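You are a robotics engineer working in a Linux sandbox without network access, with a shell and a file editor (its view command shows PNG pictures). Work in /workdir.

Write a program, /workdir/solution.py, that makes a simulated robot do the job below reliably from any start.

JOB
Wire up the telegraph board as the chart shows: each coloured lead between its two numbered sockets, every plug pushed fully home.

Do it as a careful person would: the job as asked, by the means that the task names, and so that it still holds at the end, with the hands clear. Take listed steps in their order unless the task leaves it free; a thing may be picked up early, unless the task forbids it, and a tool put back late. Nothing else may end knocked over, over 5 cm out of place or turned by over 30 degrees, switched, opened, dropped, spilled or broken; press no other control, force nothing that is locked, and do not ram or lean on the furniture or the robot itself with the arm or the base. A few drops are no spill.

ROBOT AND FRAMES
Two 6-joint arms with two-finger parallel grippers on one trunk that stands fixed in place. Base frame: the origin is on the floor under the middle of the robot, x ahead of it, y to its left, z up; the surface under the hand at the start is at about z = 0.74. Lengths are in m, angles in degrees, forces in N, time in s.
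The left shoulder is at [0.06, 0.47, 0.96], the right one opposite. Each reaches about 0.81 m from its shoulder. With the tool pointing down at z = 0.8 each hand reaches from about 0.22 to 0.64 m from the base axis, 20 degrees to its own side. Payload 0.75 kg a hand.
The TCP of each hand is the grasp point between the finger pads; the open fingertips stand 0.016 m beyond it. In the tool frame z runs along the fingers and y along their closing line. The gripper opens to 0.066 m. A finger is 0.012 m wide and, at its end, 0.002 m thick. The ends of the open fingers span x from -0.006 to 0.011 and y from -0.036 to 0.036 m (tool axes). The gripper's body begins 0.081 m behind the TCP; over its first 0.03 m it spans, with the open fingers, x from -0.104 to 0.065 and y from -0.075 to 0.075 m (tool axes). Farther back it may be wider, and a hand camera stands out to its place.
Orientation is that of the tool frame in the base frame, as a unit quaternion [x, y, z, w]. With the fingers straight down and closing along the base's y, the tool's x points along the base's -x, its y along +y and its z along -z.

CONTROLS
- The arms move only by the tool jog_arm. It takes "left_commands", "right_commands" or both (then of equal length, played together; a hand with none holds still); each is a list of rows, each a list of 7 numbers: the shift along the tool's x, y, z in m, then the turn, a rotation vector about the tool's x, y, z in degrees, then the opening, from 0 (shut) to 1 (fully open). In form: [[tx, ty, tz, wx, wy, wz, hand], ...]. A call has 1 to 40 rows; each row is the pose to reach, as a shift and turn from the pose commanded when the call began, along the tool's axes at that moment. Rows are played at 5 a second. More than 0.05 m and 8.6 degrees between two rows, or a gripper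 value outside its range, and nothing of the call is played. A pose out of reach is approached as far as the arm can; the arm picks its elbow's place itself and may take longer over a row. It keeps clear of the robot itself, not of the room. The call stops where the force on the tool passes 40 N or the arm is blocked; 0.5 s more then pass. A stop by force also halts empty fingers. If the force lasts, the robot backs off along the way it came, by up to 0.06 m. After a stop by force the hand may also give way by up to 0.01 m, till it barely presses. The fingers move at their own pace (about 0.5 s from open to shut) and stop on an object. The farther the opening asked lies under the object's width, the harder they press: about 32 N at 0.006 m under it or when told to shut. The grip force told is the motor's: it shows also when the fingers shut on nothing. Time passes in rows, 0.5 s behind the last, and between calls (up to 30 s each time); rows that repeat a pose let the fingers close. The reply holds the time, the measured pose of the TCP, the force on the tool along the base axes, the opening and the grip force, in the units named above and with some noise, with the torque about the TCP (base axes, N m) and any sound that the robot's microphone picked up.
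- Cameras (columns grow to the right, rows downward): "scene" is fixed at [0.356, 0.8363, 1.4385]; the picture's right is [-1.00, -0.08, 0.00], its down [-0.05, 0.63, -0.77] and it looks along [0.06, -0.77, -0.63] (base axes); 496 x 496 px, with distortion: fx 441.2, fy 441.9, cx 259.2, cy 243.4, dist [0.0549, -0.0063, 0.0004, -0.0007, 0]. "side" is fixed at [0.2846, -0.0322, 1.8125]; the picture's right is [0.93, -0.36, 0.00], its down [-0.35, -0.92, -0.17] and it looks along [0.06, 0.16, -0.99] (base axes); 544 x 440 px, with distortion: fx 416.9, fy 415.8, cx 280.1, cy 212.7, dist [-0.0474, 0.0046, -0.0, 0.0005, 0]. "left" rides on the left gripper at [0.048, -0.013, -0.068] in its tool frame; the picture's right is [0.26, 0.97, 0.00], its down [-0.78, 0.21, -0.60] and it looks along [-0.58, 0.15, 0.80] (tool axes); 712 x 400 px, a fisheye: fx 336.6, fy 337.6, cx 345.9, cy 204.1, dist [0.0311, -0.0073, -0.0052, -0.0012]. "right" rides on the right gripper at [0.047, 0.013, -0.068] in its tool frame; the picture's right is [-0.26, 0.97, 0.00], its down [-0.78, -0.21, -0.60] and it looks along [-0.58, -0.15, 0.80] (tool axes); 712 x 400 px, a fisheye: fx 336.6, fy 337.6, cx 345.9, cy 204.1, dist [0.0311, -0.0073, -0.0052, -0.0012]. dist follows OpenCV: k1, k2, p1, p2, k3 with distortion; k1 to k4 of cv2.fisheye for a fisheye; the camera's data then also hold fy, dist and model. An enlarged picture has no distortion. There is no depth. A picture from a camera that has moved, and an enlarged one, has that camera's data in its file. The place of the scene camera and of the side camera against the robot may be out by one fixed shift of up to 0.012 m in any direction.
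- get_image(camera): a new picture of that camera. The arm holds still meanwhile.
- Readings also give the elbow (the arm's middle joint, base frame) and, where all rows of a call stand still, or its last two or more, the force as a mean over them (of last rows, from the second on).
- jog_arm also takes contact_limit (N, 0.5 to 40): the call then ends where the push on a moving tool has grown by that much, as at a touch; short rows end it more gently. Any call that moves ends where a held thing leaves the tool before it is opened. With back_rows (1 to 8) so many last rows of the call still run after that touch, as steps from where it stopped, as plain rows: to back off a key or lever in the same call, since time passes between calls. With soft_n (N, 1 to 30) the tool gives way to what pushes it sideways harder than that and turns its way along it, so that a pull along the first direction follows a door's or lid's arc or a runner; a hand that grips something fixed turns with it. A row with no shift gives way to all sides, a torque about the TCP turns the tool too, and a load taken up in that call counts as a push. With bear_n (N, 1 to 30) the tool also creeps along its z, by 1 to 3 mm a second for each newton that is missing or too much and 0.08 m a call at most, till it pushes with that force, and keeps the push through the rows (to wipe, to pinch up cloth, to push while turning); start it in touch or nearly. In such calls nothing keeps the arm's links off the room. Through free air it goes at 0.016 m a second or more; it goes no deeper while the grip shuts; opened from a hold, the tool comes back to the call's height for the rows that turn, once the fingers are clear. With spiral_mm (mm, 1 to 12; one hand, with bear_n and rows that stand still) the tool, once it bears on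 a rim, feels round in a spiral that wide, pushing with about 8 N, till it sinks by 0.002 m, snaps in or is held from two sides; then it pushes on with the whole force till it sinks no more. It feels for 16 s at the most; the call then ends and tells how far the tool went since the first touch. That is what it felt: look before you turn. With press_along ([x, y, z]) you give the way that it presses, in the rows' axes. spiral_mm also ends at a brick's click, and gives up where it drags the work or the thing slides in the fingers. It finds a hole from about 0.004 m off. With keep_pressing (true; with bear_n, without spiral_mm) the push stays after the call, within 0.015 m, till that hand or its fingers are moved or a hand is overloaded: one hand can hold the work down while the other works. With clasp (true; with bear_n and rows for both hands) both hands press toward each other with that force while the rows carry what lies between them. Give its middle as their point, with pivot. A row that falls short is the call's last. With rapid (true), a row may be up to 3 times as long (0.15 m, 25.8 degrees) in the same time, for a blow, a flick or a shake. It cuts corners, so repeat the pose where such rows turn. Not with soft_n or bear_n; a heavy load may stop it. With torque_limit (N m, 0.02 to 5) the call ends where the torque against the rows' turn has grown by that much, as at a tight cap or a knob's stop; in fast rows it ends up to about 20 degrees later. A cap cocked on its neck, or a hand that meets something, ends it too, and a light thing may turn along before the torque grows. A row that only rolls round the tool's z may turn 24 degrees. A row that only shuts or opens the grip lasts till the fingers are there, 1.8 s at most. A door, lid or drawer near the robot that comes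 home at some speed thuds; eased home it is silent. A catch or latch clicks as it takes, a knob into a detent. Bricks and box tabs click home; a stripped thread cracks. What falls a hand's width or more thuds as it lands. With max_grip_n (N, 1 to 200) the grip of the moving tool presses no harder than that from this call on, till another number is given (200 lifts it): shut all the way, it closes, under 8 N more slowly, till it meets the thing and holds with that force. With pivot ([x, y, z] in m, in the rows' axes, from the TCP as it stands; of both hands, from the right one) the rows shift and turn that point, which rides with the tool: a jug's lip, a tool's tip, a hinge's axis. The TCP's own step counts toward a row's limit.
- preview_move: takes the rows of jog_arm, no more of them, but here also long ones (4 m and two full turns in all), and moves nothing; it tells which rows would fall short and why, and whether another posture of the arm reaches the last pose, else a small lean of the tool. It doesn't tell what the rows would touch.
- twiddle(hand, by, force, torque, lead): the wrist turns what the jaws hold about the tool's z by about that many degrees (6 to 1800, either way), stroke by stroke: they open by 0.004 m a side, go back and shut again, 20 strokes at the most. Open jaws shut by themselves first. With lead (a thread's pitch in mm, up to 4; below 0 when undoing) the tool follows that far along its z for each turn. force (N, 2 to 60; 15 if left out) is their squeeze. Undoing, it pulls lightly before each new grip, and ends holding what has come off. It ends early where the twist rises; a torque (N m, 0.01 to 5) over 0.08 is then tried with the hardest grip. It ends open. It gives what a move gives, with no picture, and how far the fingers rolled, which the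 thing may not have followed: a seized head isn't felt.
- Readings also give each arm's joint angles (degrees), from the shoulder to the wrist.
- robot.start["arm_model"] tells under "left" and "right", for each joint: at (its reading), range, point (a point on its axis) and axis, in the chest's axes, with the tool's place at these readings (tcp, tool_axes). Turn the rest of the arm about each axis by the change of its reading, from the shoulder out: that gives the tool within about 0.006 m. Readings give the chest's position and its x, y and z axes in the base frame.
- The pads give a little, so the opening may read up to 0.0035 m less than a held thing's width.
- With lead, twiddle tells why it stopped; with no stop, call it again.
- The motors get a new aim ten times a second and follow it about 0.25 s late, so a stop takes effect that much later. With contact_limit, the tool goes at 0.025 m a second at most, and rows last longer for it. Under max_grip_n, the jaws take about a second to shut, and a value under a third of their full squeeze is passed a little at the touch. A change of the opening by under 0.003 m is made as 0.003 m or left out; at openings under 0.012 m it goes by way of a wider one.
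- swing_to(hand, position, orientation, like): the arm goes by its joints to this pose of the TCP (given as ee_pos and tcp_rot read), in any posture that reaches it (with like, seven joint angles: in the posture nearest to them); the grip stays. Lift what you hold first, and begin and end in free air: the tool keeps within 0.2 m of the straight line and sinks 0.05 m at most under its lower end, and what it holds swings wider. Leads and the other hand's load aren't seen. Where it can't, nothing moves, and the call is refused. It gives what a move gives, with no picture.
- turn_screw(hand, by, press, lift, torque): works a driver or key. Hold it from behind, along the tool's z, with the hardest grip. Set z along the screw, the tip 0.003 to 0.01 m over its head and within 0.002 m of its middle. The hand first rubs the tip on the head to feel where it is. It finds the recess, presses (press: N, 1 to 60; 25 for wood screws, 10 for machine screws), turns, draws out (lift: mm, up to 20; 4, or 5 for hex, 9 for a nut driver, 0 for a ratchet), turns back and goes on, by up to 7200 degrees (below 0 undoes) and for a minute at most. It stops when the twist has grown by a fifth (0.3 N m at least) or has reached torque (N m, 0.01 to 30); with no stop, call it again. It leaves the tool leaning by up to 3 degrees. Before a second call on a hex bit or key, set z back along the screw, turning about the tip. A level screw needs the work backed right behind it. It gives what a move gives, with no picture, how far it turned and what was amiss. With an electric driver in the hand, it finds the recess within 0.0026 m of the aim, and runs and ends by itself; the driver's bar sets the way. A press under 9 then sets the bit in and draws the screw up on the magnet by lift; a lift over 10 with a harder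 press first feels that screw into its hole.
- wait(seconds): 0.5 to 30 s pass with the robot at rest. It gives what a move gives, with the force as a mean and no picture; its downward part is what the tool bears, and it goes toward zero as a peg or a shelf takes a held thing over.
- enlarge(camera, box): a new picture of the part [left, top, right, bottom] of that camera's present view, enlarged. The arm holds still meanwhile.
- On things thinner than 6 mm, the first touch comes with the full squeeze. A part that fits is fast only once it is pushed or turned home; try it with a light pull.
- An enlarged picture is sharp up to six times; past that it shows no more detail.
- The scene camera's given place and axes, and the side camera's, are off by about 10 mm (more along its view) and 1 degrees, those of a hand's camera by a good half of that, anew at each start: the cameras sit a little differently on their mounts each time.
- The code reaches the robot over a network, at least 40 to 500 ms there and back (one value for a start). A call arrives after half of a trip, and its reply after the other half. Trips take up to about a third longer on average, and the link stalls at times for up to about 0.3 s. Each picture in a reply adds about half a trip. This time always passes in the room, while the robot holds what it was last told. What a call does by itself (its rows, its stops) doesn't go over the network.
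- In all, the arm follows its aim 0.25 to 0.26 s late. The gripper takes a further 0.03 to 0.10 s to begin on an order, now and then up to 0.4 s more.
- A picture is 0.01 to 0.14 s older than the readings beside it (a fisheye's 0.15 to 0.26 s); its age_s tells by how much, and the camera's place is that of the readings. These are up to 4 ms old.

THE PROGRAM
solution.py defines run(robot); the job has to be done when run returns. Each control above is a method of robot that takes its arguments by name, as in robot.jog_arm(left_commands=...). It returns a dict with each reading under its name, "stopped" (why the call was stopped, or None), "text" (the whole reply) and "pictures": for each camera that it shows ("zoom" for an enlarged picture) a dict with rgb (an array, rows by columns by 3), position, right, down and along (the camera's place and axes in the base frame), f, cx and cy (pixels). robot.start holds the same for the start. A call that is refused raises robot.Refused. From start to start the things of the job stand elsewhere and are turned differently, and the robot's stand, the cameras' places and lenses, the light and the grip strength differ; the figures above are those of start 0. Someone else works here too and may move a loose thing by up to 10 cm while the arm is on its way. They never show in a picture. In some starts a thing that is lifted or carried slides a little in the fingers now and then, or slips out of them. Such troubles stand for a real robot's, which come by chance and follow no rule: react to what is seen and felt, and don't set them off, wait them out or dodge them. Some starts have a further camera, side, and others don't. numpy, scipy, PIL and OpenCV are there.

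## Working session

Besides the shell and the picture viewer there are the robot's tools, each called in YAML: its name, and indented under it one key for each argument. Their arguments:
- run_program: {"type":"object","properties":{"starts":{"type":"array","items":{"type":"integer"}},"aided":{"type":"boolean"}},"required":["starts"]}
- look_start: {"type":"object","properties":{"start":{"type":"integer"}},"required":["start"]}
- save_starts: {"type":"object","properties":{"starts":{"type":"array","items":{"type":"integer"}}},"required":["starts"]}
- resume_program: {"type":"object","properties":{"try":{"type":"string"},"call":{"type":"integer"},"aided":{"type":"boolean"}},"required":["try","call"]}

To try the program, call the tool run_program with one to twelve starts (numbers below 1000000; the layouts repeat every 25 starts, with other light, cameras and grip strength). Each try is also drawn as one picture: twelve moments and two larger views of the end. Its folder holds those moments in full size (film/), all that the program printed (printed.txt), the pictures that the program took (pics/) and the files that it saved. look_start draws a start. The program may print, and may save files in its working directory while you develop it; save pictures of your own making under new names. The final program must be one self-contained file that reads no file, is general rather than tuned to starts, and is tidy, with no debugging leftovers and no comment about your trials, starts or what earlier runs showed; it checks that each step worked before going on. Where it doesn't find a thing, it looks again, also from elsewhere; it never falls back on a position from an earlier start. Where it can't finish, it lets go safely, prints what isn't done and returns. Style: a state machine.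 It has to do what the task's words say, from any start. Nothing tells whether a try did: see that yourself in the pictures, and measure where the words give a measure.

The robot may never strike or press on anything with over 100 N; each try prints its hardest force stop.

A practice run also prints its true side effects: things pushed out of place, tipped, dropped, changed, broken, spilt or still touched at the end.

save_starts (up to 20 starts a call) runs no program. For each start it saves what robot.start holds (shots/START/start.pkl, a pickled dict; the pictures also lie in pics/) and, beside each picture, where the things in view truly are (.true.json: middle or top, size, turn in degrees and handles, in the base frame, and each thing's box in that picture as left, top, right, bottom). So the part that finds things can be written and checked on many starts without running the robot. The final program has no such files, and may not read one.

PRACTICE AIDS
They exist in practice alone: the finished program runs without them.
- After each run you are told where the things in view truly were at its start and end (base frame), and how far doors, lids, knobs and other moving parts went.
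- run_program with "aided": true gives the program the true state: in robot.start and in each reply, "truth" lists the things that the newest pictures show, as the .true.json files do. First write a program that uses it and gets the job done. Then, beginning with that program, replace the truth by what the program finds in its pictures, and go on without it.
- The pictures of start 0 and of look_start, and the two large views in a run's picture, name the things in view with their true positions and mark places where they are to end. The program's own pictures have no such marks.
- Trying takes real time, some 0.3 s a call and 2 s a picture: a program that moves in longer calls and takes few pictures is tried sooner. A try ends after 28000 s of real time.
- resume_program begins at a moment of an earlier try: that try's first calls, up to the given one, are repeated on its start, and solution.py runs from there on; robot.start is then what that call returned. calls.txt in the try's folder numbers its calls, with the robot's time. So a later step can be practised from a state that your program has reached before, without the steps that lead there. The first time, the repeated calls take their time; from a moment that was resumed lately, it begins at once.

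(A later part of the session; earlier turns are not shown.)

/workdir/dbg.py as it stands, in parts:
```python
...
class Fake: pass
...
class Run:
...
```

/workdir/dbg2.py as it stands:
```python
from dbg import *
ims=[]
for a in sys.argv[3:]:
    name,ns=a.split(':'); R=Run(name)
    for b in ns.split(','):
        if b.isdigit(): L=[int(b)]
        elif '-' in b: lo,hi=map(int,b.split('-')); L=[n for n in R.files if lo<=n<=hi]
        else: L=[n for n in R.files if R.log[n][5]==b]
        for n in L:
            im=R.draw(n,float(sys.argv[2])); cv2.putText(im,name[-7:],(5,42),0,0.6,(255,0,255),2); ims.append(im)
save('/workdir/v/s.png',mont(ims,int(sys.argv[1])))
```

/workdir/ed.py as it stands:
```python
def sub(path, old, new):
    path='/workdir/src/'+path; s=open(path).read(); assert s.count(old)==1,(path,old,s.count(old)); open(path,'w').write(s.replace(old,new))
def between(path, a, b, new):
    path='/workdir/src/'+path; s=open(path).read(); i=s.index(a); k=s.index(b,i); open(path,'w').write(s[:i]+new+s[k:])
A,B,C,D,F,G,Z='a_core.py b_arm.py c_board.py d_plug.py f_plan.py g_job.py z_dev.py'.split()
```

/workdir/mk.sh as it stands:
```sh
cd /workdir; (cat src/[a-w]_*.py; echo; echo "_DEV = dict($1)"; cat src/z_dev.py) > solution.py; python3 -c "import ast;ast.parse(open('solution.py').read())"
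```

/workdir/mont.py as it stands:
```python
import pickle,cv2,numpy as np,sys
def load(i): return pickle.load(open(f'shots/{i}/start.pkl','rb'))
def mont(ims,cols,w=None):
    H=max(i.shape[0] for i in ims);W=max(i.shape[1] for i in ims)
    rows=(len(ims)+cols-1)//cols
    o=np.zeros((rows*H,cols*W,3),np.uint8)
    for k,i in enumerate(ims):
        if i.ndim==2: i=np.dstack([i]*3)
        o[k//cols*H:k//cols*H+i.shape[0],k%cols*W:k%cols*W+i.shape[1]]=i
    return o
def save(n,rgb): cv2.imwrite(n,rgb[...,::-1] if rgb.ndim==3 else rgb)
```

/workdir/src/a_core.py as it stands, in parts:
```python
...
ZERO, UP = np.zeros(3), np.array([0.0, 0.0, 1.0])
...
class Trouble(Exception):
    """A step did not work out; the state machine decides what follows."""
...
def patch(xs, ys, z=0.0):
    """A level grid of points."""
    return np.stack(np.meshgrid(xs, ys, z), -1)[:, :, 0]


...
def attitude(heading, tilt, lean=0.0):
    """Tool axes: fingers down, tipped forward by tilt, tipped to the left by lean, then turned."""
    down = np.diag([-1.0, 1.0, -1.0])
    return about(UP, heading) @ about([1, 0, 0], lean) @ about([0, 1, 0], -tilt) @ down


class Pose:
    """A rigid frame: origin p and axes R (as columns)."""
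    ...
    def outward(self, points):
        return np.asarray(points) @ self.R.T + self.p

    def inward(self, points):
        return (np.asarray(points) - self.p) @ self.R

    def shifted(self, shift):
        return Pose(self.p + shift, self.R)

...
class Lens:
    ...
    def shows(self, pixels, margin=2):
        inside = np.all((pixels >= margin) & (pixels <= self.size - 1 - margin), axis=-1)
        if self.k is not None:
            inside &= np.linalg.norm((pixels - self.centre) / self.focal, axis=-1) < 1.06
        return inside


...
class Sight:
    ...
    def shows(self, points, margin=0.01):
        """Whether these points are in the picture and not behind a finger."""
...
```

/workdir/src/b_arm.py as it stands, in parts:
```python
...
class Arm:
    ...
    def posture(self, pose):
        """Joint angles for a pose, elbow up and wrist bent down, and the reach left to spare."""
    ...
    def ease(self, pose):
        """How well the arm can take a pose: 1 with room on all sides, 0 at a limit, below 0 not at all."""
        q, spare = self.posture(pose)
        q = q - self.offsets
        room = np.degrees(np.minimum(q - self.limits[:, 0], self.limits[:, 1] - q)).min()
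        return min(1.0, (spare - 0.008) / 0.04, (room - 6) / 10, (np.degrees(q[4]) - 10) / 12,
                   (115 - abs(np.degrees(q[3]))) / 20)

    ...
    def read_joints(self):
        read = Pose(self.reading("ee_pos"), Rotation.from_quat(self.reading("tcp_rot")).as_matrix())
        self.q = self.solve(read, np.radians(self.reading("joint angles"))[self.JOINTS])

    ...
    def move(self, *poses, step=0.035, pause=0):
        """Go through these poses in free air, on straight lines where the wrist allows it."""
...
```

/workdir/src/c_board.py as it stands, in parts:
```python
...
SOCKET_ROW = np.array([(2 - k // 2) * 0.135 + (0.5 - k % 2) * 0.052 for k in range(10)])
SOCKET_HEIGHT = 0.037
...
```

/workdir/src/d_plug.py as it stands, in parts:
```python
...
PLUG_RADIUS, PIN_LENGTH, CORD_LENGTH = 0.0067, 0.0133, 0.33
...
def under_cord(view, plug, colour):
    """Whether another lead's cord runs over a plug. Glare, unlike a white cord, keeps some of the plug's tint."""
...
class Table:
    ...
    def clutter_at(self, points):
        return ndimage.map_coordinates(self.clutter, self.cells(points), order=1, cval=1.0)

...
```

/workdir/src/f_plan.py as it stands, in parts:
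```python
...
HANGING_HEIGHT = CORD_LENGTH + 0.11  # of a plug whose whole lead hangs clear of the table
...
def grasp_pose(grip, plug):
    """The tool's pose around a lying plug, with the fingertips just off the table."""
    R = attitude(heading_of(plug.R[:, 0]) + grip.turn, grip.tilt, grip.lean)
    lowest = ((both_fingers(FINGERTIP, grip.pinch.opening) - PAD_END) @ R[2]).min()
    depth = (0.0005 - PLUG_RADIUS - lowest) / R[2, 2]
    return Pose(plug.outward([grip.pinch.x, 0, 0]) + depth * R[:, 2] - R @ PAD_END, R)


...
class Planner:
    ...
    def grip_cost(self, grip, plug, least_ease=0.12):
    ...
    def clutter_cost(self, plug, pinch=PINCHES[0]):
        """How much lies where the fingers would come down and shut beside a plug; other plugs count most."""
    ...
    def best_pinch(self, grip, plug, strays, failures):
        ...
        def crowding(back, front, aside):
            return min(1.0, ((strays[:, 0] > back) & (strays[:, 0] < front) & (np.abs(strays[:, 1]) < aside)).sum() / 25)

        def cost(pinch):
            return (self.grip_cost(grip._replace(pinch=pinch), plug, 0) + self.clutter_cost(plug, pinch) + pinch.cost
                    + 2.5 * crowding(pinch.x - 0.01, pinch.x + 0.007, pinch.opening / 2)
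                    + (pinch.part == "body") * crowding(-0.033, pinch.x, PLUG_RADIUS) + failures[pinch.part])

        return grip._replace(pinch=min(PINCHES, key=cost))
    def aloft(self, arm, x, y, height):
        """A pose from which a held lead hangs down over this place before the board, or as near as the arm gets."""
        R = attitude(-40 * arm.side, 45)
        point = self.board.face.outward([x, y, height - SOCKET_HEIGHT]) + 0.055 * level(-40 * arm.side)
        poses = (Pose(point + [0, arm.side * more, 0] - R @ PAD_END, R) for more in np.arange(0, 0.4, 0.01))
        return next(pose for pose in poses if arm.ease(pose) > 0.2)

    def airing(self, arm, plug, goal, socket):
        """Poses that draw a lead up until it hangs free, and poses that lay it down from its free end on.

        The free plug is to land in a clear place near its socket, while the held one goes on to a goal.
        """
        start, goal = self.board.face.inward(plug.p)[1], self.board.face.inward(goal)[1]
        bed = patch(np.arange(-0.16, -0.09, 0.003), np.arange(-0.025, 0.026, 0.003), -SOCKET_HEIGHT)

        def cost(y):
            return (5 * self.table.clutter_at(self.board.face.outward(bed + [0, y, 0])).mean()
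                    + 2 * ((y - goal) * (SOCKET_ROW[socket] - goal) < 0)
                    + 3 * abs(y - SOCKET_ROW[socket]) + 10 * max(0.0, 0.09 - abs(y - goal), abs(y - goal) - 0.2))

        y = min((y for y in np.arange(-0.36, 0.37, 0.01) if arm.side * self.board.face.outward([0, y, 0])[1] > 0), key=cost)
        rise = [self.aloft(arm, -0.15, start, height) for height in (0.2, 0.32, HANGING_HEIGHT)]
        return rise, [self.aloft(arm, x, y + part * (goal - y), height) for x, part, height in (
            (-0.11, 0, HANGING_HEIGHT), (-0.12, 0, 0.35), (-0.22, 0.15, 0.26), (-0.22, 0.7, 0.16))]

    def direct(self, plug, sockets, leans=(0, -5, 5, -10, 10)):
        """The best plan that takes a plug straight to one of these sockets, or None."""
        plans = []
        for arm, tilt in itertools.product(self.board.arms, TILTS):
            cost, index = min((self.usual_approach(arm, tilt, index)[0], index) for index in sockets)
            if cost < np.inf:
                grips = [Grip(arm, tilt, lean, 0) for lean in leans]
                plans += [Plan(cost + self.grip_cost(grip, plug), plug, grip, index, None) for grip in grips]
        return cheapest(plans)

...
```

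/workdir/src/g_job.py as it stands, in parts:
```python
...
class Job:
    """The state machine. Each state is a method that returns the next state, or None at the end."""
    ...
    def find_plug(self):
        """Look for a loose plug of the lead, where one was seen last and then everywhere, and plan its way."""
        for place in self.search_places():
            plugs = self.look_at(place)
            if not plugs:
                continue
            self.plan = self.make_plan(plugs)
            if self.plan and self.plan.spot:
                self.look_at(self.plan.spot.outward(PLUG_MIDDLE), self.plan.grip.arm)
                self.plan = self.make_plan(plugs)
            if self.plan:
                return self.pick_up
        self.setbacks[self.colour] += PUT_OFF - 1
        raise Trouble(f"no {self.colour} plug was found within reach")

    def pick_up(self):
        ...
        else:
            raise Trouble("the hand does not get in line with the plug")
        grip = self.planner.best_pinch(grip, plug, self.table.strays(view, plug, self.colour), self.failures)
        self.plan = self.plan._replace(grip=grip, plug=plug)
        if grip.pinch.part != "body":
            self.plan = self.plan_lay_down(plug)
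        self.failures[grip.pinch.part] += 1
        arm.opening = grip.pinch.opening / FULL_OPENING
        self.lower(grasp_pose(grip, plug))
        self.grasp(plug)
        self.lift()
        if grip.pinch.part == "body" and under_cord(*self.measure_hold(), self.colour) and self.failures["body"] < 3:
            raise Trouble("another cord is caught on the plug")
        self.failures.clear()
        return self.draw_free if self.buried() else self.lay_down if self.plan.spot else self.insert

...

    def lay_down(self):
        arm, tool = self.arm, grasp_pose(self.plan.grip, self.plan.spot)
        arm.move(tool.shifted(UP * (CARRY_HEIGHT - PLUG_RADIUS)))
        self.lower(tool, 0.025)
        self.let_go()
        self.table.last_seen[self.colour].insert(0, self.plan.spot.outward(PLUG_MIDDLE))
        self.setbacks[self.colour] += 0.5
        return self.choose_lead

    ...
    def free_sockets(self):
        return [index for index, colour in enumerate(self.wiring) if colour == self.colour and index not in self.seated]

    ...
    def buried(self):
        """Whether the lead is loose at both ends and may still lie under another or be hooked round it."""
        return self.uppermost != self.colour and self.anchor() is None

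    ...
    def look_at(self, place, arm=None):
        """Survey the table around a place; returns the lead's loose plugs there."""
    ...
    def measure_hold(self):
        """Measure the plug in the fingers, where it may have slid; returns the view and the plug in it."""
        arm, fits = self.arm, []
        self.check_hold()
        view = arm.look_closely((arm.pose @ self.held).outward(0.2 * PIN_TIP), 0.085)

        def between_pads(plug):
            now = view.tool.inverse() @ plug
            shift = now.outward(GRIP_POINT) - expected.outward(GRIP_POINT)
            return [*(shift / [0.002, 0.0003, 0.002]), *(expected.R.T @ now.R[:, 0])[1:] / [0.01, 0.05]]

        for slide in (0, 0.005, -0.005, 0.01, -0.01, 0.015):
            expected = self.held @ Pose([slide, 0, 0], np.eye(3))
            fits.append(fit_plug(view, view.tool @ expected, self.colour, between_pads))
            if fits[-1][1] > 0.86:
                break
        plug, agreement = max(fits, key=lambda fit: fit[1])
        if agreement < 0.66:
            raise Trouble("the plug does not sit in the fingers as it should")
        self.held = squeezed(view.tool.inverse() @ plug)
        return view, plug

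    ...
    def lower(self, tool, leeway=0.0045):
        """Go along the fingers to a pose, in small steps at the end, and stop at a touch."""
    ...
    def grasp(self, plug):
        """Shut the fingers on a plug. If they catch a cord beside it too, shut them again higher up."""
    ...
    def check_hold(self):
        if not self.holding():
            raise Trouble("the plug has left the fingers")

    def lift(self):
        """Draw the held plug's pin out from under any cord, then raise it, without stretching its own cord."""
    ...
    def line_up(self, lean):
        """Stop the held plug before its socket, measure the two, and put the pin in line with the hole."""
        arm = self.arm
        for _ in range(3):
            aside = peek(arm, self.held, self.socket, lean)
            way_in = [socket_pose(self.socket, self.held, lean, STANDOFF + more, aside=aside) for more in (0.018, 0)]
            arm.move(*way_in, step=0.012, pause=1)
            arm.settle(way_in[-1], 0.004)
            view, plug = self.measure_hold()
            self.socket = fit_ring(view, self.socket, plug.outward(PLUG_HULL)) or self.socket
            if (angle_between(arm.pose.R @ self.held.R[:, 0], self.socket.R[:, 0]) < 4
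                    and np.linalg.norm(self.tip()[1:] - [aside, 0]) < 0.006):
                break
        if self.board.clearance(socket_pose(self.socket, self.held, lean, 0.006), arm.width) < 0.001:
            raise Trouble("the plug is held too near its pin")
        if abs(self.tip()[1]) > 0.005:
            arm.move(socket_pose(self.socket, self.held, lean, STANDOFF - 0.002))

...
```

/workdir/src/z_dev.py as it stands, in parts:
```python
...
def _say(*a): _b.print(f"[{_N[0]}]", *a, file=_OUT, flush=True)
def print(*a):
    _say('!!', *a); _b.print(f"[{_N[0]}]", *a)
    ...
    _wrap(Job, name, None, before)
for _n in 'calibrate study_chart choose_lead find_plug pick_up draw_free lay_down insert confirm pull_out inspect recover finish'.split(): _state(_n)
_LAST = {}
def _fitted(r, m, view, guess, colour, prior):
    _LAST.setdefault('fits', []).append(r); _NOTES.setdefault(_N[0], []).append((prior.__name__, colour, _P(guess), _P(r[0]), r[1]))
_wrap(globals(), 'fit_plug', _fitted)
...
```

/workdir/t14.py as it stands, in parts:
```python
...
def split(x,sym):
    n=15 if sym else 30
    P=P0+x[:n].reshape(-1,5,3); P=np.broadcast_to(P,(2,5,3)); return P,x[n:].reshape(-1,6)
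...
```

```bash
cd /workdir && cat > e1.py <<'EOF'
from ed import *
sub(F, '''            return (self.grip_cost(grip._replace(pinch=pinch), plug, 0) + self.clutter_cost(plug, pinch) + pinch.cost
                    + 2.5 * crowding(pinch.x - 0.01, pinch.x + 0.007, pinch.opening / 2)
                    + (pinch.part == "body") * crowding(-0.033, pinch.x, PLUG_RADIUS) + failures[pinch.part])
''', '''            if pinch.part == "body":
                risk = 2 * crowding(pinch.x - 0.01, pinch.x + 0.007, pinch.opening / 2) + crowding(-0.03, 0, 0.004)
            else:
                risk = 5 * crowding(pinch.x - 0.01, pinch.x + 0.013, pinch.opening / 2)
            return (self.grip_cost(grip._replace(pinch=pinch), plug, 0) + self.clutter_cost(plug, pinch)
                    + risk + pinch.cost + failures[pinch.part])
''')
between(F, '    def airing(', '    def direct(', '''    def goal_of(self, plan):
        """How far along the board a plan takes its plug."""
        return self.board.face.inward(plan.spot.p)[1] if plan.spot else SOCKET_ROW[plan.socket]

    def landing(self, plan, sockets):
        """A clear place for a lead's free plug, near its socket, while the held one goes on as planned."""
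        goal, own = self.goal_of(plan), next(SOCKET_ROW[index] for index in sockets if index != plan.socket)
        bed = patch(np.arange(-0.035, 0.035, 0.003), np.arange(-0.025, 0.026, 0.003))

        def cost(place):
            y = self.board.face.inward(place)[1]
            return (5 * self.table.clutter_at(place + bed).mean() + 2 * ((y - goal) * (own - goal) < 0)
                    + 3 * abs(y - own) + 10 * max(0.0, 0.09 - abs(y - goal), abs(y - goal) - 0.2))

        places = self.board.face.outward([[-0.125, y, PLUG_RADIUS - SOCKET_HEIGHT] for y in np.arange(-0.36, 0.37, 0.01)])
        return min(places[plan.grip.arm.side * places[:, 1] > 0], key=cost)

    def airing(self, plan, landing):
        """Poses that draw a lead up until it hangs free, and poses that lay it down from its free plug on."""
        arm, goal = plan.grip.arm, self.goal_of(plan)
        start, y = self.board.face.inward([plan.plug.p, landing])[:, 1]
        rise = [self.aloft(arm, -0.15, start, height) for height in (0.2, 0.32, HANGING_HEIGHT)]
        return rise, [self.aloft(arm, x, y + part * (goal - y), height) for x, part, height in (
            (-0.11, 0, HANGING_HEIGHT), (-0.12, 0, 0.35), (-0.22, 0.15, 0.26), (-0.22, 0.7, 0.16))]

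''')
sub(G, '''            if self.plan:
                return self.pick_up
''', '''            if self.plan and self.buried():
                self.look_at(self.planner.landing(self.plan, self.free_sockets()), self.plan.grip.arm)
            if self.plan:
                return self.pick_up
''')
between(G, '        self.lower(grasp_pose(grip, plug))', '    def lay_down(', '''        sunk = self.board.table + PLUG_RADIUS - plug.outward([grip.pinch.x, 0, 0])[2]
        self.lower(grasp_pose(grip, plug).shifted(UP * max(0.0, sunk - 0.001)))
        self.grasp(plug)
        self.lift()
        return self.examine if grip.pinch.part == "body" else self.lay_down

    def examine(self):
        """See how the lifted plug sits in the fingers; if badly, or with another cord on it, put it back."""
        view, plug = self.measure_hold()
        if not plug or under_cord(view, plug, self.colour) and self.failures["body"] < 3:
            self.setbacks[self.colour] += 0.5
            self.plan = self.plan._replace(spot=self.plan.plug)
            return self.lay_down
        self.failures.clear()
        return self.draw_free if self.buried() else self.lay_down if self.plan.spot else self.insert

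    def draw_free(self):
        """Raise the lead until it hangs clear of all others, then lay its other end down on top of them."""
        landing = self.planner.landing(self.plan, self.free_sockets())
        rise, descent = self.planner.airing(self.plan, landing)
        for pose in rise:
            self.arm.move(pose, step=0.02)
            self.check_hold()
        self.arm.move(descent[0], step=0.02, pause=5)
        self.arm.move(*descent[1:], step=0.015)
        self.uppermost = self.colour
        self.table.last_seen[self.colour] = [landing]
        return self.lay_down if self.plan.spot else self.insert

''')
sub(G, '''returns the view and the plug in it."""''', '''returns the view, and the plug if it shows."""''')
sub(G, '''            raise Trouble("the plug does not sit in the fingers as it should")
        self.held''', '''            return view, None
        self.held''')
sub(G, '''            view, plug = self.measure_hold()
            self.socket =''', '''            view, plug = self.measure_hold()
            if not plug:
                raise Trouble("the plug does not sit in the fingers as it should")
            self.socket =''')
sub(Z, "pick_up draw_free lay_down insert confirm", "pick_up examine draw_free lay_down insert confirm")
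sub(Z, "_LAST = {}\n", "_LAST = {}\n_wrap(Job, 'examine', lambda r, m, j: _say('!! put back') if j.plan.spot is j.plan.plug else None)\n")
EOF
python3 e1.py; sed -n '/def pick_up/,/def examine/p' src/g_job.py | tail -16; python3 t47.py 029_start57 | head -5; sh mk.sh "most=1300, film=2"; cat t26.py | head -30
```

```text
                break
        else:
            raise Trouble("the hand does not get in line with the plug")
        grip = self.planner.best_pinch(grip, plug, self.table.strays(view, plug, self.colour), self.failures)
        self.plan = self.plan._replace(grip=grip, plug=plug)
        if grip.pinch.part != "body":
            self.plan = self.plan_lay_down(plug)
        self.failures[grip.pinch.part] += 1
        arm.opening = grip.pinch.opening / FULL_OPENING
        sunk = self.board.table + PLUG_RADIUS - plug.outward([grip.pinch.x, 0, 0])[2]
        self.lower(grasp_pose(grip, plug).shifted(UP * max(0.0, sunk - 0.001)))
        self.grasp(plug)
        self.lift()
        return self.examine if grip.pinch.part == "body" else self.lay_down

    def examine(self):
red 4 old<.66/.86 0 1 new 0 1 d rms [0.05, 0.03, 0.06]
yellow 4 old<.66/.86 0 0 new 0 0 d rms [0.04, 0.01, 0.05]
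green 4 old<.66/.86 0 1 new 0 0 d rms [0.49, 0.11, 0.26]
blue 5 old<.66/.86 0 0 new 0 0 d rms [0.01, 0.04, 0.1]
start57 134 green 0.77->0.95 [ 1.   0.1 -0.2] 1 p28
from dbg import *
np.set_printoptions(precision=1,suppress=True,linewidth=190,floatmode='fixed',sign=' ')
R=Run(sys.argv[1])
for a in sys.argv[2:]:
    g=int(a); m=max(n for n in R.files if n<g); v=R.view(m); arm=v.arm
    notes=sorted(R.notes[m],key=lambda x:-x[4]); plug=Pose(*notes[0][3])
    for n in range(m,g+1):
        R.at(n); P=plug.inverse()@arm.pose; print(n,R.log[n][5],1000*P.outward(PAD_END),'yaw %.1f'%heading_of(np.cross(P.R[:,1],UP)),'q',np.degrees(arm.q),'F',arm.force.round(),arm.width)
```

run_program:
  starts: [88,81,60,61,62,64]

```text
start 88: the program ran to its end; ended at 996 s after 605 calls; force stops 0; side effects: none; picture: runs/030_start88/film.png
truly, at the start (base frame, m): red lead middle [0.305, 0.152, 0.743]; red plug middle [0.396, 0.221, 0.746], turned -66.0 degrees; red plug middle [0.417, 0.169, 0.747], turned -67.0 degrees; blue lead middle [0.379, -0.254, 0.743]; blue plug middle [0.485, -0.214, 0.746], turned -84.0 degrees; blue plug middle [0.491, -0.27, 0.746], turned -84.0 degrees; green lead middle [0.376, 0.047, 0.744]; green plug middle [0.48, 0.086, 0.746], turned -87.0 degrees; green plug middle [0.49, 0.03, 0.746], turned -81.0 degrees; yellow lead middle [0.342, 0.357, 0.743]; yellow plug middle [0.45, 0.39, 0.746], turned -88.0 degrees; yellow plug middle [0.453, 0.334, 0.746], turned -88.0 degrees; white lead middle [0.303, 0.047, 0.744]; white plug middle [0.41, 0.018, 0.746], turned -120.0 degrees; white plug middle [0.387, -0.03, 0.746], turned -118.0 degrees
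truly, at the end (base frame, m): red lead middle [0.435, 0.246, 0.766]; red plug middle [0.532, 0.344, 0.776], turned -90.0 degrees; red plug middle [0.532, 0.126, 0.776], turned 90.0 degrees; blue lead middle [0.433, -0.042, 0.756]; blue plug middle [0.532, 0.074, 0.776], turned -90.0 degrees; blue plug middle [0.532, -0.144, 0.776], turned -90.0 degrees; green lead middle [0.425, -0.126, 0.754]; green plug middle [0.532, -0.061, 0.776], turned -90.0 degrees; green plug middle [0.532, -0.196, 0.776], turned -90.0 degrees; yellow lead middle [0.433, 0.103, 0.755]; yellow plug middle [0.532, 0.209, 0.776], turned -90.0 degrees; yellow plug middle [0.532, -0.009, 0.776], turned -90.0 degrees; white lead middle [0.424, 0.327, 0.755]; white plug middle [0.531, 0.396, 0.776], turned -90.0 degrees; white plug middle [0.532, 0.261, 0.776], turned -90.0 degrees
[420] confirm: the plug has left socket 7
[488] pick_up: something is in the fingers' way

start 81: the program ran to its end; ended at 781 s after 587 calls; force stops 0; side effects: none; picture: runs/030_start81/film.png
truly, at the start (base frame, m): red lead middle [0.368, 0.352, 0.743]; red plug middle [0.481, 0.345, 0.746], turned -108.0 degrees; red plug middle [0.464, 0.292, 0.746], turned -108.0 degrees; blue lead middle [0.359, -0.152, 0.743]; blue plug middle [0.471, -0.171, 0.746], turned -114.0 degrees; blue plug middle [0.448, -0.222, 0.746], turned -114.0 degrees; green lead middle [0.345, 0.2, 0.743]; green plug middle [0.456, 0.226, 0.746], turned -91.0 degrees; green plug middle [0.455, 0.17, 0.746], turned -91.0 degrees; yellow lead middle [0.35, 0.481, 0.743]; yellow plug middle [0.463, 0.492, 0.746], turned -99.0 degrees; yellow plug middle [0.455, 0.436, 0.746], turned -99.0 degrees;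 white lead middle [0.369, 0.008, 0.743]; white plug middle [0.481, 0.025, 0.746], turned -96.0 degrees; white plug middle [0.475, -0.031, 0.746], turned -96.0 degrees
truly, at the end (base frame, m): red lead middle [0.432, 0.278, 0.757]; red plug middle [0.531, 0.394, 0.776], turned -89.0 degrees; red plug middle [0.532, 0.176, 0.776], turned -90.0 degrees; blue lead middle [0.432, 0.016, 0.755]; blue plug middle [0.532, 0.124, 0.776], turned -89.0 degrees; blue plug middle [0.532, -0.094, 0.776], turned -90.0 degrees; green lead middle [0.478, -0.132, 0.761]; green plug middle [0.532, -0.011, 0.776], turned -90.0 degrees; green plug middle [0.532, -0.146, 0.776], turned -91.0 degrees; yellow lead middle [0.433, 0.152, 0.756]; yellow plug middle [0.532, 0.259, 0.776], turned -90.0 degrees; yellow plug middle [0.531, 0.041, 0.776], turned -91.0 degrees; white lead middle [0.426, 0.378, 0.753]; white plug middle [0.531, 0.446, 0.776], turned -90.0 degrees; white plug middle [0.532, 0.311, 0.776], turned -90.0 degrees

start 60: the program ran to its end; ended at 837 s after 569 calls; force stops 0; side effects: none; picture: runs/030_start60/film.png
truly, at the start (base frame, m): red lead middle [0.368, 0.16, 0.743]; red plug middle [0.451, 0.237, 0.746], turned -61.0 degrees; red plug middle [0.478, 0.188, 0.746], turned -61.0 degrees; blue lead middle [0.38, -0.21, 0.743]; blue plug middle [0.461, -0.13, 0.746], turned -60.0 degrees; blue plug middle [0.49, -0.179, 0.746], turned -60.0 degrees; green lead middle [0.336, 0.094, 0.744]; green plug middle [0.442, 0.133, 0.746], turned -85.0 degrees; green plug middle [0.448, 0.077, 0.746], turned -85.0 degrees; yellow lead middle [0.33, 0.432, 0.743]; yellow plug middle [0.439, 0.398, 0.746], turned -122.0 degrees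; yellow plug middle [0.409, 0.35, 0.746], turned -122.0 degrees; white lead middle [0.309, -0.067, 0.743]; white plug middle [0.409, -0.013, 0.746], turned -76.0 degrees; white plug middle [0.422, -0.068, 0.746], turned -76.0 degrees
truly, at the end (base frame, m): red lead middle [0.432, 0.237, 0.758]; red plug middle [0.532, 0.344, 0.776], turned -90.0 degrees; red plug middle [0.532, 0.126, 0.776], turned -90.0 degrees; blue lead middle [0.433, -0.041, 0.755]; blue plug middle [0.532, 0.074, 0.776], turned -90.0 degrees; blue plug middle [0.532, -0.144, 0.776], turned -90.0 degrees; green lead middle [0.431, -0.126, 0.753]; green plug middle [0.531, -0.061, 0.776], turned -90.0 degrees; green plug middle [0.532, -0.196, 0.776], turned -90.0 degrees; yellow lead middle [0.47, 0.099, 0.768]; yellow plug middle [0.532, -0.009, 0.776], turned -90.0 degrees; yellow plug middle [0.532, 0.209, 0.776], turned -90.0 degrees; white lead middle [0.425, 0.325, 0.755]; white plug middle [0.532, 0.396, 0.776], turned -90.0 degrees; white plug middle [0.532, 0.261, 0.776], turned -90.0 degrees

start 61: the program ran to its end; ended at 1268 s after 723 calls; force stops 0; side effects: none; picture: runs/030_start61/film.png
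truly, at the start (base frame, m): red lead middle [0.347, 0.21, 0.743]; red plug middle [0.438, 0.278, 0.746], turned -67.0 degrees; red plug middle [0.459, 0.226, 0.746], turned -67.0 degrees; blue lead middle [0.257, -0.193, 0.739]; blue plug middle [0.365, -0.16, 0.746], turned -87.0 degrees; blue plug middle [0.368, -0.215, 0.746], turned -87.0 degrees; green lead middle [0.367, 0.091, 0.743]; green plug middle [0.464, 0.148, 0.746], turned -72.0 degrees; green plug middle [0.481, 0.095, 0.746], turned -72.0 degrees; yellow lead middle [0.359, 0.416, 0.743]; yellow plug middle [0.464, 0.374, 0.746], turned -127.0 degrees; yellow plug middle [0.431, 0.329, 0.746], turned -127.0 degrees; white lead middle [0.323, -0.024, 0.743]; white plug middle [0.437, -0.033, 0.746], turned -108.0 degrees; white plug middle [0.418, -0.086, 0.746], turned -110.0 degrees
truly, at the end (base frame, m): red lead middle [0.432, 0.239, 0.757]; red plug middle [0.532, 0.344, 0.776], turned -90.0 degrees; red plug middle [0.531, 0.126, 0.776], turned -91.0 degrees; blue lead middle [0.427, -0.03, 0.783]; blue plug middle [0.415, 0.04, 0.75], turned 34.0 degrees; blue plug middle [0.531, -0.144, 0.776], turned -91.0 degrees; green lead middle [0.424, -0.123, 0.759]; green plug middle [0.532, -0.196, 0.776], turned 90.0 degrees; green plug middle [0.532, -0.061, 0.776], turned 90.0 degrees; yellow lead middle [0.435, 0.1, 0.754]; yellow plug middle [0.532, 0.209, 0.776], turned -90.0 degrees; yellow plug middle [0.532, -0.009, 0.776], turned -90.0 degrees; white lead middle [0.424, 0.328, 0.756]; white plug middle [0.531, 0.396, 0.776], turned -90.0 degrees; white plug middle [0.532, 0.261, 0.776], turned -90.0 degrees
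0] lay_down: the right arm did not get there: stopped in row 4 (right hand): the arm was blocked; the commanded pose is now the measured one
[645] lay_down: the right arm did not get there: stopped in row 4 (right hand): the arm was blocked; the commanded pose is now the measured one
[650] lay_down: the right arm did not get there: stopped in row 4 (right hand): the arm was blocked; the commanded pose is now the measured one
[655] lay_down: the right arm did not get there: stopped in row 4 (right hand): the arm was blocked; the commanded pose is now the measured one
[660] lay_down: the right arm did not get there: stopped in row 4 (right hand): the arm was blocked; the commanded pose is now the measured one
[665] lay_down: the right arm did not get there: stopped in row 4 (right hand): the arm was blocked; the commanded pose is now the measured one
[670] lay_down: the right arm did not get there: stopped in row 4 (right hand): the arm was blocked; the commanded pose is now the measured one
[675] lay_down: the right arm did not get there: stopped in row 4 (right hand): the arm was blocked; the commanded pose is now the measured one
[680] lay_down: the right arm did not get there: stopped in row 4 (right hand): the arm was blocked; the commanded pose is now the measured one
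[685] lay_down: the right arm did not get there: stopped in row 4 (right hand): the arm was blocked; the commanded pose is now the measured one
[690] lay_down: the right arm did not get there: stopped in row 4 (right hand): the arm was blocked; the commanded pose is now the measured one
[695] lay_down: the right arm did not get there: stopped in row 4 (right hand): the arm was blocked; the commanded pose is now the measured one
[700] lay_down: the right arm did not get there: stopped in row 4 (right hand): the arm was blocked; the commanded pose is now the measured one
[705] lay_down: the right arm did not get there: stopped in row 4 (right hand): the arm was blocked; the commanded pose is now the measured one
[710] lay_down: the right arm did not get there: stopped in row 4 (right hand): the arm was blocked; the commanded pose is now the measured one
[715] lay_down: the right arm did not get there: stopped in row 4 (right hand): the arm was blocked; the commanded pose is now the measured one
[720] lay_down: the right arm did not get there: stopped in row 4 (right hand): the arm was blocked; the commanded pose is now the measured one
[723] Not done: the blue plug is not home in socket 6.

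start 62: the program ran to its end; ended at 662 s after 485 calls; force stops 0; side effects: none; picture: runs/030_start62/film.png
truly, at the start (base frame, m): red lead middle [0.328, 0.278, 0.743]; red plug middle [0.441, 0.268, 0.746], turned -109.0 degrees; red plug middle [0.422, 0.216, 0.746], turned -109.0 degrees; blue lead middle [0.358, -0.178, 0.743]; blue plug middle [0.471, -0.174, 0.746], turned -102.0 degrees; blue plug middle [0.459, -0.229, 0.746], turned -102.0 degrees; green lead middle [0.374, 0.054, 0.743]; green plug middle [0.484, 0.084, 0.746], turned -89.0 degrees; green plug middle [0.485, 0.028, 0.746], turned -89.0 degrees; yellow lead middle [0.33, 0.396, 0.743]; yellow plug middle [0.441, 0.418, 0.746], turned -93.0 degrees; yellow plug middle [0.438, 0.362, 0.746], turned -93.0 degrees; white lead middle [0.324, -0.023, 0.744]; white plug middle [0.437, -0.03, 0.747], turned -109.0 degrees; white plug middle [0.421, -0.085, 0.746], turned -109.0 degrees
truly, at the end (base frame, m): red lead middle [0.433, 0.23, 0.755]; red plug middle [0.532, 0.344, 0.776], turned -89.0 degrees; red plug middle [0.532, 0.126, 0.776], turned -90.0 degrees; blue lead middle [0.48, -0.002, 0.771]; blue plug middle [0.532, -0.144, 0.776], turned -91.0 degrees; blue plug middle [0.532, 0.074, 0.776], turned -90.0 degrees; green lead middle [0.425, -0.125, 0.755]; green plug middle [0.532, -0.061, 0.776], turned -90.0 degrees; green plug middle [0.532, -0.196, 0.776], turned -90.0 degrees; yellow lead middle [0.433, 0.102, 0.756]; yellow plug middle [0.532, 0.209, 0.776], turned -90.0 degrees; yellow plug middle [0.532, -0.009, 0.776], turned -90.0 degrees; white lead middle [0.434, 0.358, 0.76]; white plug middle [0.532, 0.261, 0.776], turned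 -91.0 degrees; white plug middle [0.532, 0.396, 0.776], turned 90.0 degrees

start 64: the program ran to its end; ended at 1 s after 1 calls; force stops 0; side effects: none; picture: runs/030_start64/film.png
truly, at the start (base frame, m): red lead middle [0.307, 0.317, 0.743]; red plug middle [0.418, 0.327, 0.747], turned -100.0 degrees; red plug middle [0.411, 0.271, 0.746], turned -99.0 degrees; blue lead middle [0.327, -0.185, 0.743]; blue plug middle [0.439, -0.167, 0.746], turned -95.0 degrees; blue plug middle [0.434, -0.222, 0.746], turned -95.0 degrees; green lead middle [0.286, 0.159, 0.743]; green plug middle [0.39, 0.205, 0.746], turned -81.0 degrees; green plug middle [0.399, 0.15, 0.746], turned -81.0 degrees; yellow lead middle [0.328, 0.389, 0.744]; yellow plug middle [0.439, 0.415, 0.746], turned -92.0 degrees; yellow plug middle [0.437, 0.359, 0.746], turned -92.0 degrees; white lead middle [0.329, -0.022, 0.743]; white plug middle [0.442, -0.019, 0.746], turned -102.0 degrees; white plug middle [0.43, -0.073, 0.746], turned -102.0 degrees
truly, at the end (base frame, m): red lead middle [0.307, 0.317, 0.743]; red plug middle [0.418, 0.327, 0.747], turned -100.0 degrees; red plug middle [0.411, 0.271, 0.746], turned -99.0 degrees; blue lead middle [0.327, -0.185, 0.743]; blue plug middle [0.439, -0.167, 0.746], turned -95.0 degrees; blue plug middle [0.434, -0.222, 0.746], turned -95.0 degrees; green lead middle [0.286, 0.159, 0.743]; green plug middle [0.39, 0.205, 0.746], turned -81.0 degrees; green plug middle [0.399, 0.15, 0.746], turned -81.0 degrees; yellow lead middle [0.328, 0.389, 0.744]; yellow plug middle [0.439, 0.415, 0.746], turned -92.0 degrees; yellow plug middle [0.437, 0.359, 0.746], turned -92.0 degrees; white lead middle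 [0.329, -0.022, 0.743]; white plug middle [0.442, -0.019, 0.746], turned -102.0 degrees; white plug middle [0.43, -0.073, 0.746], turned -102.0 degrees
[0] calibrate: a pose is out of the right arm's reach
[0] calibrate: a pose is out of the right arm's reach
[0] calibrate: a pose is out of the right arm's reach
[1] finish: a pose is out of the right arm's reach
[1] Not done: no lead is wired, as the board or the chart was not found.
```

```bash
cd /workdir && cat > t52.py <<'EOF'
from dbg import *
R=Run('030_start64'); s=R.d['start']
for a in R.job.arms:
    a.read_joints(); print(a.hand, s[a.hand+'_ee_pos'], s[a.hand+'_tcp_rot'], s[a.hand+'_joint angles'], 'ease',a.ease(a.pose), np.degrees(a.posture(a.pose)[0]), a.posture(a.pose)[1], np.degrees(a.limits).T)
    p=Pose([0.33, a.side * 0.45, 1.0], attitude(0, 0)); print(a.ease(p), np.degrees(a.posture(p)[0]))
print(s['chest position'])
import glob,pickle
print(len(glob.glob('/workdir/shots/*')))
for f in sorted(glob.glob('/workdir/shots/*/start.pkl'),key=lambda f:int(f.split('/')[-2])):
    r=Fake(); r.start=pickle.load(open(f,'rb')); j=Job(r)
    e=[a.ease(a.pose) for a in j.arms]
    if min(e)<0.5: print(f.split('/')[-2],np.round(e,2).tolist(),[np.round(a.pose.p,2).tolist() for a in j.arms], r.start['chest position'])
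EOF
python3 t52.py; awk -F'[][]' '$2>=195 && $2<=420' runs/030_start61/out.txt | grep -v "hold\|recover" | cut -c1-130
```

```text
left [0.3606, 0.401, 1.046] [0.001, 1.0, 0.003, -0.007] [13.0, -9.0, 0.0, 102.8, -0.1, 87.0, 12.9] ease 1.0 [ 13.   -8.9 102.8  -0.1  87.1  12.8] 0.18312987823972082 [[-175. -104.    2. -175. -105. -175.]
 [ 175.   70.  178.  175.  126.  175.]]
1.0 [  4.2 -15.3 117.9   0.   77.4   4.2]
right [0.2873, 0.0281, 1.016] [-0.002, 1.0, -0.003, -0.001] [65.4, 51.6, 0.0, 15.6, 0.0, 113.1, 65.2] ease -0.19152643865820423 [ 65.5  51.9  15.    0.  113.4  65.2] 0.00033894245367183107 [[-175. -104.    2. -175. -105. -175.]
 [ 175.   70.  178.  175.  126.  175.]]
1.0 [  4.3 -15.3 117.9   0.   77.4   4.2]
[-0.0001, -0.0001, 0.9601]
40
4 [1.0, 0.01] [[0.34, 0.37, 1.13], [0.35, -0.02, 1.01]] [-0.0001, 0.0001, 0.9599]
6 [1.0, -0.09] [[0.4, 0.37, 1.09], [0.35, -0.01, 1.01]] [-0.0001, -0.0, 0.9601]
7 [1.0, 0.3] [[0.36, 0.36, 1.12], [0.35, -0.03, 1.01]] [0.0001, 0.0001, 0.9599]
10 [1.0, 0.23] [[0.35, 0.29, 1.05], [0.29, -0.02, 1.06]] [0.0, 0.0001, 0.96]
12 [1.0, 0.1] [[0.36, 0.33, 1.05], [0.29, -0.02, 1.07]] [-0.0001, -0.0001, 0.9599]
14 [1.0, 0.01] [[0.34, 0.37, 1.12], [0.29, 0.02, 1.01]] [-0.0, 0.0, 0.96]
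15 [1.0, 0.26] [[0.36, 0.41, 1.07], [0.29, -0.04, 1.08]] [-0.0001, -0.0001, 0.9599]
17 [1.0, 0.37] [[0.3, 0.19, 1.12], [0.35, -0.04, 1.01]] [-0.0, -0.0002, 0.9601]
19 [1.0, 0.26] [[0.42, 0.38, 1.04], [0.35, -0.03, 1.01]] [-0.0001, 0.0, 0.9599]
21 [1.0, 0.29] [[0.29, 0.31, 1.14], [0.29, 0.0, 1.01]] [-0.0001, -0.0, 0.9601]
23 [1.0, 0.31] [[0.37, 0.29, 1.05], [0.35, -0.03, 1.01]] [0.0001, -0.0001, 0.9602]
25 [1.0, 0.1] [[0.41, 0.3, 1.06], [0.29, -0.03, 1.08]] [0.0001, -0.0, 0.9601]
27 [1.0, 0.44] [[0.38, 0.35, 1.06], [0.35, -0.04, 1.01]] [0.0, 0.0, 0.9599]
29 [1.0, 0.44] [[0.32, 0.35, 1.13], [0.35, -0.04, 1.01]] [-0.0001, 0.0001, 0.9599]
30 [1.0, 0.17] [[0.33, 0.26, 1.13], [0.29, -0.03, 1.08]] [0.0001, -0.0001, 0.96]
31 [1.0, 0.38] [[0.38, 0.31, 1.09], [0.29, -0.0, 1.01]] [0.0, 0.0001, 0.9598]
32 [1.0, -0.06] [[0.41, 0.37, 1.06], [0.29, -0.02, 1.08]] [0.0001, 0.0, 0.9601]
37 [1.0, 0.38] [[0.33, 0.25, 1.06], [0.29, -0.03, 1.06]] [-0.0002, 0.0, 0.9599]
39 [1.0, 0.36] [[0.36, 0.39, 1.11], [0.35, -0.04, 1.01]] [-0.0001, -0.0001, 0.9601]
[197] pick_up green r (28, 0, 0) [389.  63. 747.] h88 -> 8 cost 0.3
[208]   grasp ('body', np.float64(-0.0145)) w 0.0118 off [ 5.3  0.3 11.5] plug dz -0.1 open 27.8
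[227]   push 8 IN snap n 7 6 ring [0.  0.2 0.1] entry [-1.3  0.2 -0.1] idle 8.0 4.2/11 7.0/4 8.1/14 9.3/15 10.7/17 13.5/17 14.4/29
[230]   gap 8 0.5 [0.3 0.1] ag 0.98 ring [-0.   0.   0.1]
[234] pick_up blue r (22, 0, 0) [ 360. -218.  747.] h2 -> 9 cost 0.0
[243]   grasp ('body', np.float64(-0.0145)) w 0.0118 off [ 3.9  0.1 11.4] plug dz 0.3 open 27.6
[245] draw_free
[268]   push 9 IN snap n 8 5 ring [0.  0.  0.1] entry [-0.5 -0.3  0. ] idle 7.0 5.7/11 7.3/8 8.3/11 10.7/16 13.1/16 14.2/18 
[271]   gap 9 -0.4 [-0.4 -0.4] ag 0.99 ring [-0.   0.3  0.5]
[275] pick_up blue r (22, 0, 0) [ 413. -110.  747.] h152 -> [348.  39. 747.] h0 cost 0.6
[281] !! pick_up: the hand does not get in line with the plug
[286] pick_up blue r (22, 0, 0) [ 413. -109.  747.] h153 -> [348.  39. 747.] h0 cost 0.6
[292] !! pick_up: the hand does not get in line with the plug
[295] pick_up blue l (35, -10, 0) [ 413. -109.  747.] h-27 -> 6 cost 2.3
[298] pick_up blue r (22, 0, 0) [ 419. -113.  747.] h149 -> [348.  39. 747.] h0 cost 0.6
[305] !! pick_up: the hand does not get in line with the plug
[308] pick_up blue l (35, -10, 0) [ 413. -109.  747.] h-26 -> 6 cost 2.3
[311] pick_up blue r (22, 0, 0) [ 418. -113.  748.] h148 -> [348.  39. 747.] h0 cost 0.6
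[318] !! pick_up: the hand does not get in line with the plug
[324] pick_up yellow l (18, 0, 0) [459. 376. 746.] h-37 -> 4 cost 0.2
[332]   grasp ('body', np.float64(-0.0145)) w 0.0118 off [ 3.9  0.5 10.1] plug dz 0.8 open 22.8
[334] draw_free
[359]   push 4 IN snap n 8 6 ring [ 0.  -0.2  0.2] entry [-1.2  0.6 -0.5] idle 7.0 4.4/14 7.8/4 7.9/12 8.6/18 9.7/19 14.0/17 14.1/
[362]   gap 4 -0.5 [-0.1 -0.9] ag 0.96 ring [-0.   0.1  0.3]
[364] pick_up yellow l (35, 10, 0) [393. 109. 746.] h-38 -> 7 cost 3.0
[371]   grasp ('body', np.float64(-0.0145)) w 0.012 off [ 4.1 -0.1 15.7] plug dz 0.5 open 27.8
[397]   push 7 IN snap n 10 10 ring [ 0.  -0.1  0.2] entry [-0.7 -0.  -0.4] idle 7.0 4.7/12 5.9/7 8.7/11 10.7/21 10.9/21 10.9/23 1
[400]   gap 7 -0.2 [ 0.1 -0.5] ag 0.96 ring [-0. -0.  0.]
[404] pick_up red l (22, 0, 0) [431. 274. 747.] h20 -> 2 cost 0.0
[412]   grasp ('body', np.float64(-0.0145)) w 0.0118 off [ 3.3  0.9 10.8] plug dz 0.5 open 18.8
[414] draw_free
```

```bash
cd /workdir && awk -F'[][]' '$2>=470 && $2<=560' runs/030_start61/out.txt | grep -v "recover" | cut -c1-130 | head -24; python3 dbg2.py 4 0.45 030_start61:273,275-281,480-540 
```

```text
[474]   push 5 IN snap n 8 7 ring [ 0.  -0.2 -0.1] entry [-1.6 -0.1 -0. ] idle 7.0 4.2/12 5.9/5 8.4/11 9.0/13 9.9/17 12.7/20 13.7/
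[477]   gap 5 0.0 [ 0.  -0.7] ag 1.0 ring [-0.   0.1  0.3]
[480] pick_up blue l (35, -10, 0) [ 413. -109.  747.] h-27 -> 6 cost 2.3
[483] pick_up blue r (22, 0, 0) [ 418. -112.  748.] h149 -> [348.  39. 747.] h0 cost 0.6
[490] !! pick_up: the hand does not get in line with the plug
[493] pick_up blue l (35, -10, 0) [ 414. -109.  747.] h-27 -> 6 cost 2.3
[496] pick_up blue r (22, 0, 0) [ 418. -113.  748.] h148 -> [348.  39. 747.] h0 cost 0.6
[503] !! pick_up: the hand does not get in line with the plug
[505] pull_out
[506]   gap 9 -0.2 [-0.4 -0.3] ag 1.0 ring [-0.   0.1  0.3]
[519] HEARD pop
[521]   pulled 13.5/1 13.4/-6 11.1/-7 9.5/-14 5.0/-15 -40.3/-1
[521] draw_free
[530]   hold [ 1.1 12.3] p21.9 -> [ 1.  11.4] p17.9 ag 0.97/1
[545]   push 9 IN snap n 8 6 ring [ 0.  -0.   0.2] entry [-0.   0.5  0. ] idle 8.0 4.4/13 6.8/6 7.5/14 7.7/20 7.9/18 13.9/19 14.0/
[548]   gap 9 -0.1 [-0.3 -0.6] ag 0.99 ring None
[552] pick_up blue r (22, 0, 0) [415. -88. 747.] h31 -> [368.  19. 747.] h0 cost 0.3
[559]   grasp ('pin', 0.012) w 0.002 off [28.9 -0.4  1.2] plug dz 0.2 open 9.6
[560] lay_down blue r (22, 0, 0) [415. -87. 747.] h31 -> [368.  -1. 747.] h0 cost 0.4Traceback (most recent call last):
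  File "/workdir/dbg2.py", line 10, in <module>
    im=R.draw(n,float(sys.argv[2])); cv2.putText(im,name[-7:],(5,42),0,0.6,(255,0,255),2); ims.append(im)
  File "/workdir/dbg.py", line 24, in draw
    v=s.view(n); im=v.rgb.astype(np.uint8).copy()
  File "/workdir/dbg.py", line 22, in view
    return View(s.job.arms[HANDS.index(p['cam'])],p)
                           ~~~~~~~~~~~^^^^^^^^^^
ValueError: tuple.index(x): x not in tuple
```

View /workdir/v/s.png

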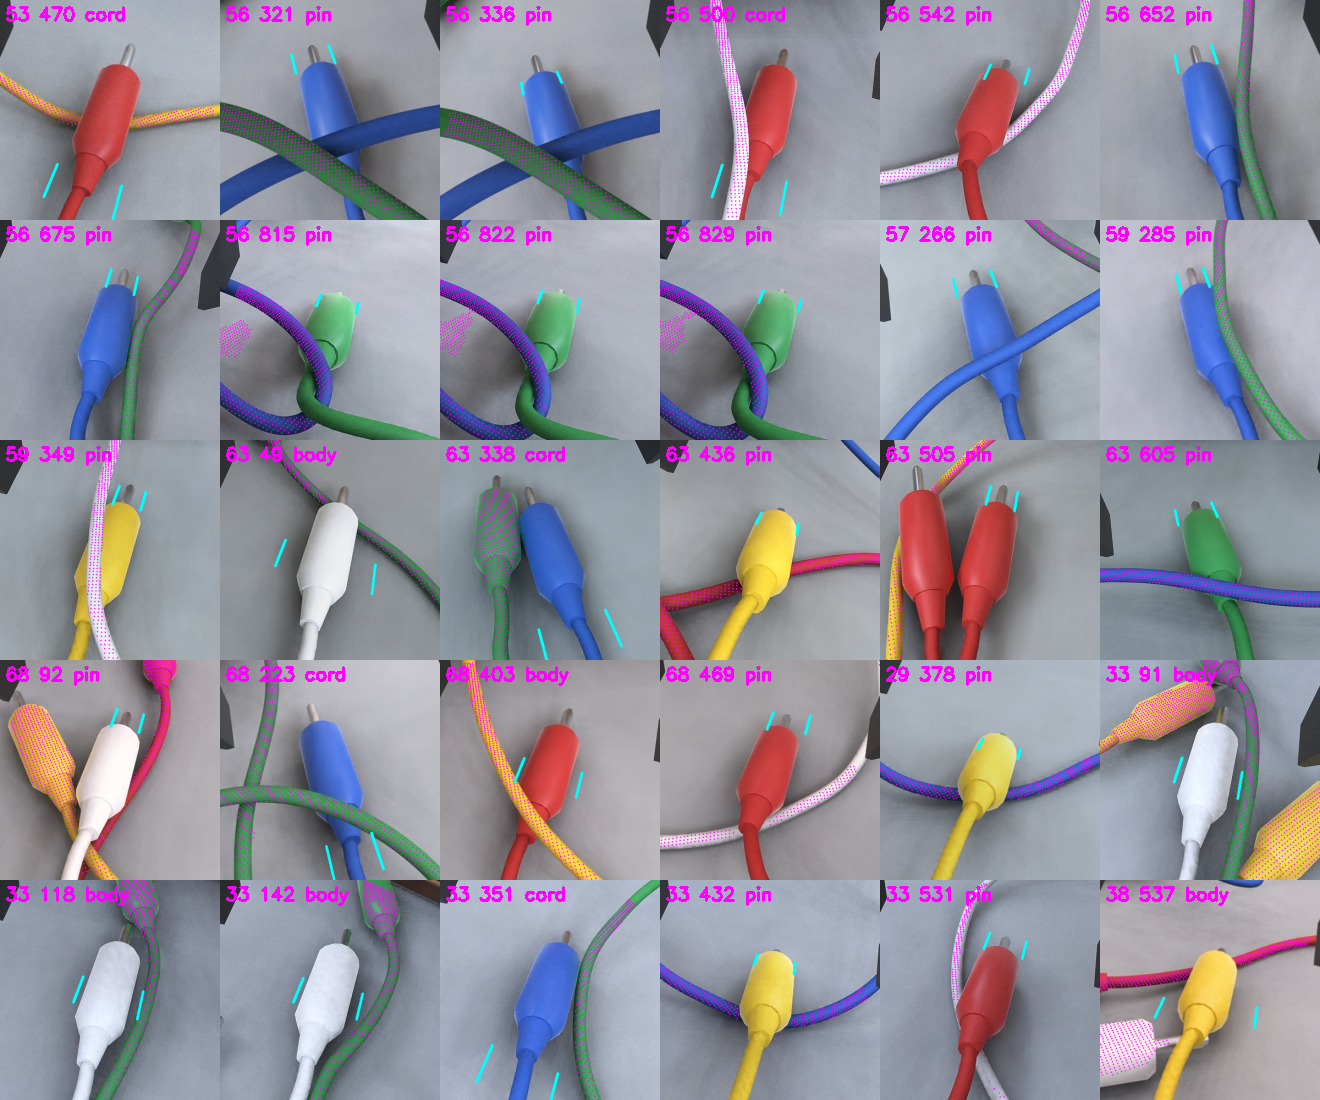

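```bash
cd /workdir && sed -i "s/L=\[n for n in R.files if lo<=n<=hi\]/L=[n for n in R.files if lo<=n<=hi and R.d['pics'][n]['cam'] in HANDS]/" dbg2.py && awk -F'[][]' '$2>=560 && $2<=600' runs/030_start61/out.txt | cut -c1-150 | head -12; python3 dbg2.py 4 0.45 030_start61:273,275-281,480-485,550-556; ls runs/030_start61/film
```

```text
[560] lay_down blue r (22, 0, 0) [415. -87. 747.] h31 -> [368.  -1. 747.] h0 cost 0.4
[571] pick_up blue r (22, 0, 0) [395. -33. 747.] h117 -> [368.  19. 747.] h0 cost 0.9
[580]   grasp ('body', np.float64(-0.0145)) w 0.0124 off [ 3.5  2.  12. ] plug dz -0.4 open 28.0
[582]   hold [ 4.6 11.8] p22.5 -> [ 4.4 10.7] p26.3 ag 0.91/1
[582] lay_down blue r (22, 0, 0) [392. -28. 746.] h114 -> [368.  19. 747.] h0 cost 0.9
[594] pick_up blue r (22, 0, 0) [368. -13. 746.] h81 -> [348.  39. 747.] h0 cost 0.4
00_0s.png
01_48s.png
02_107s.png
03_146s.png
04_236s.png
05_320s.png
06_491s.png
07_648s.png
08_771s.png
09_904s.png
10_1089s.png
11_1268s.png
```

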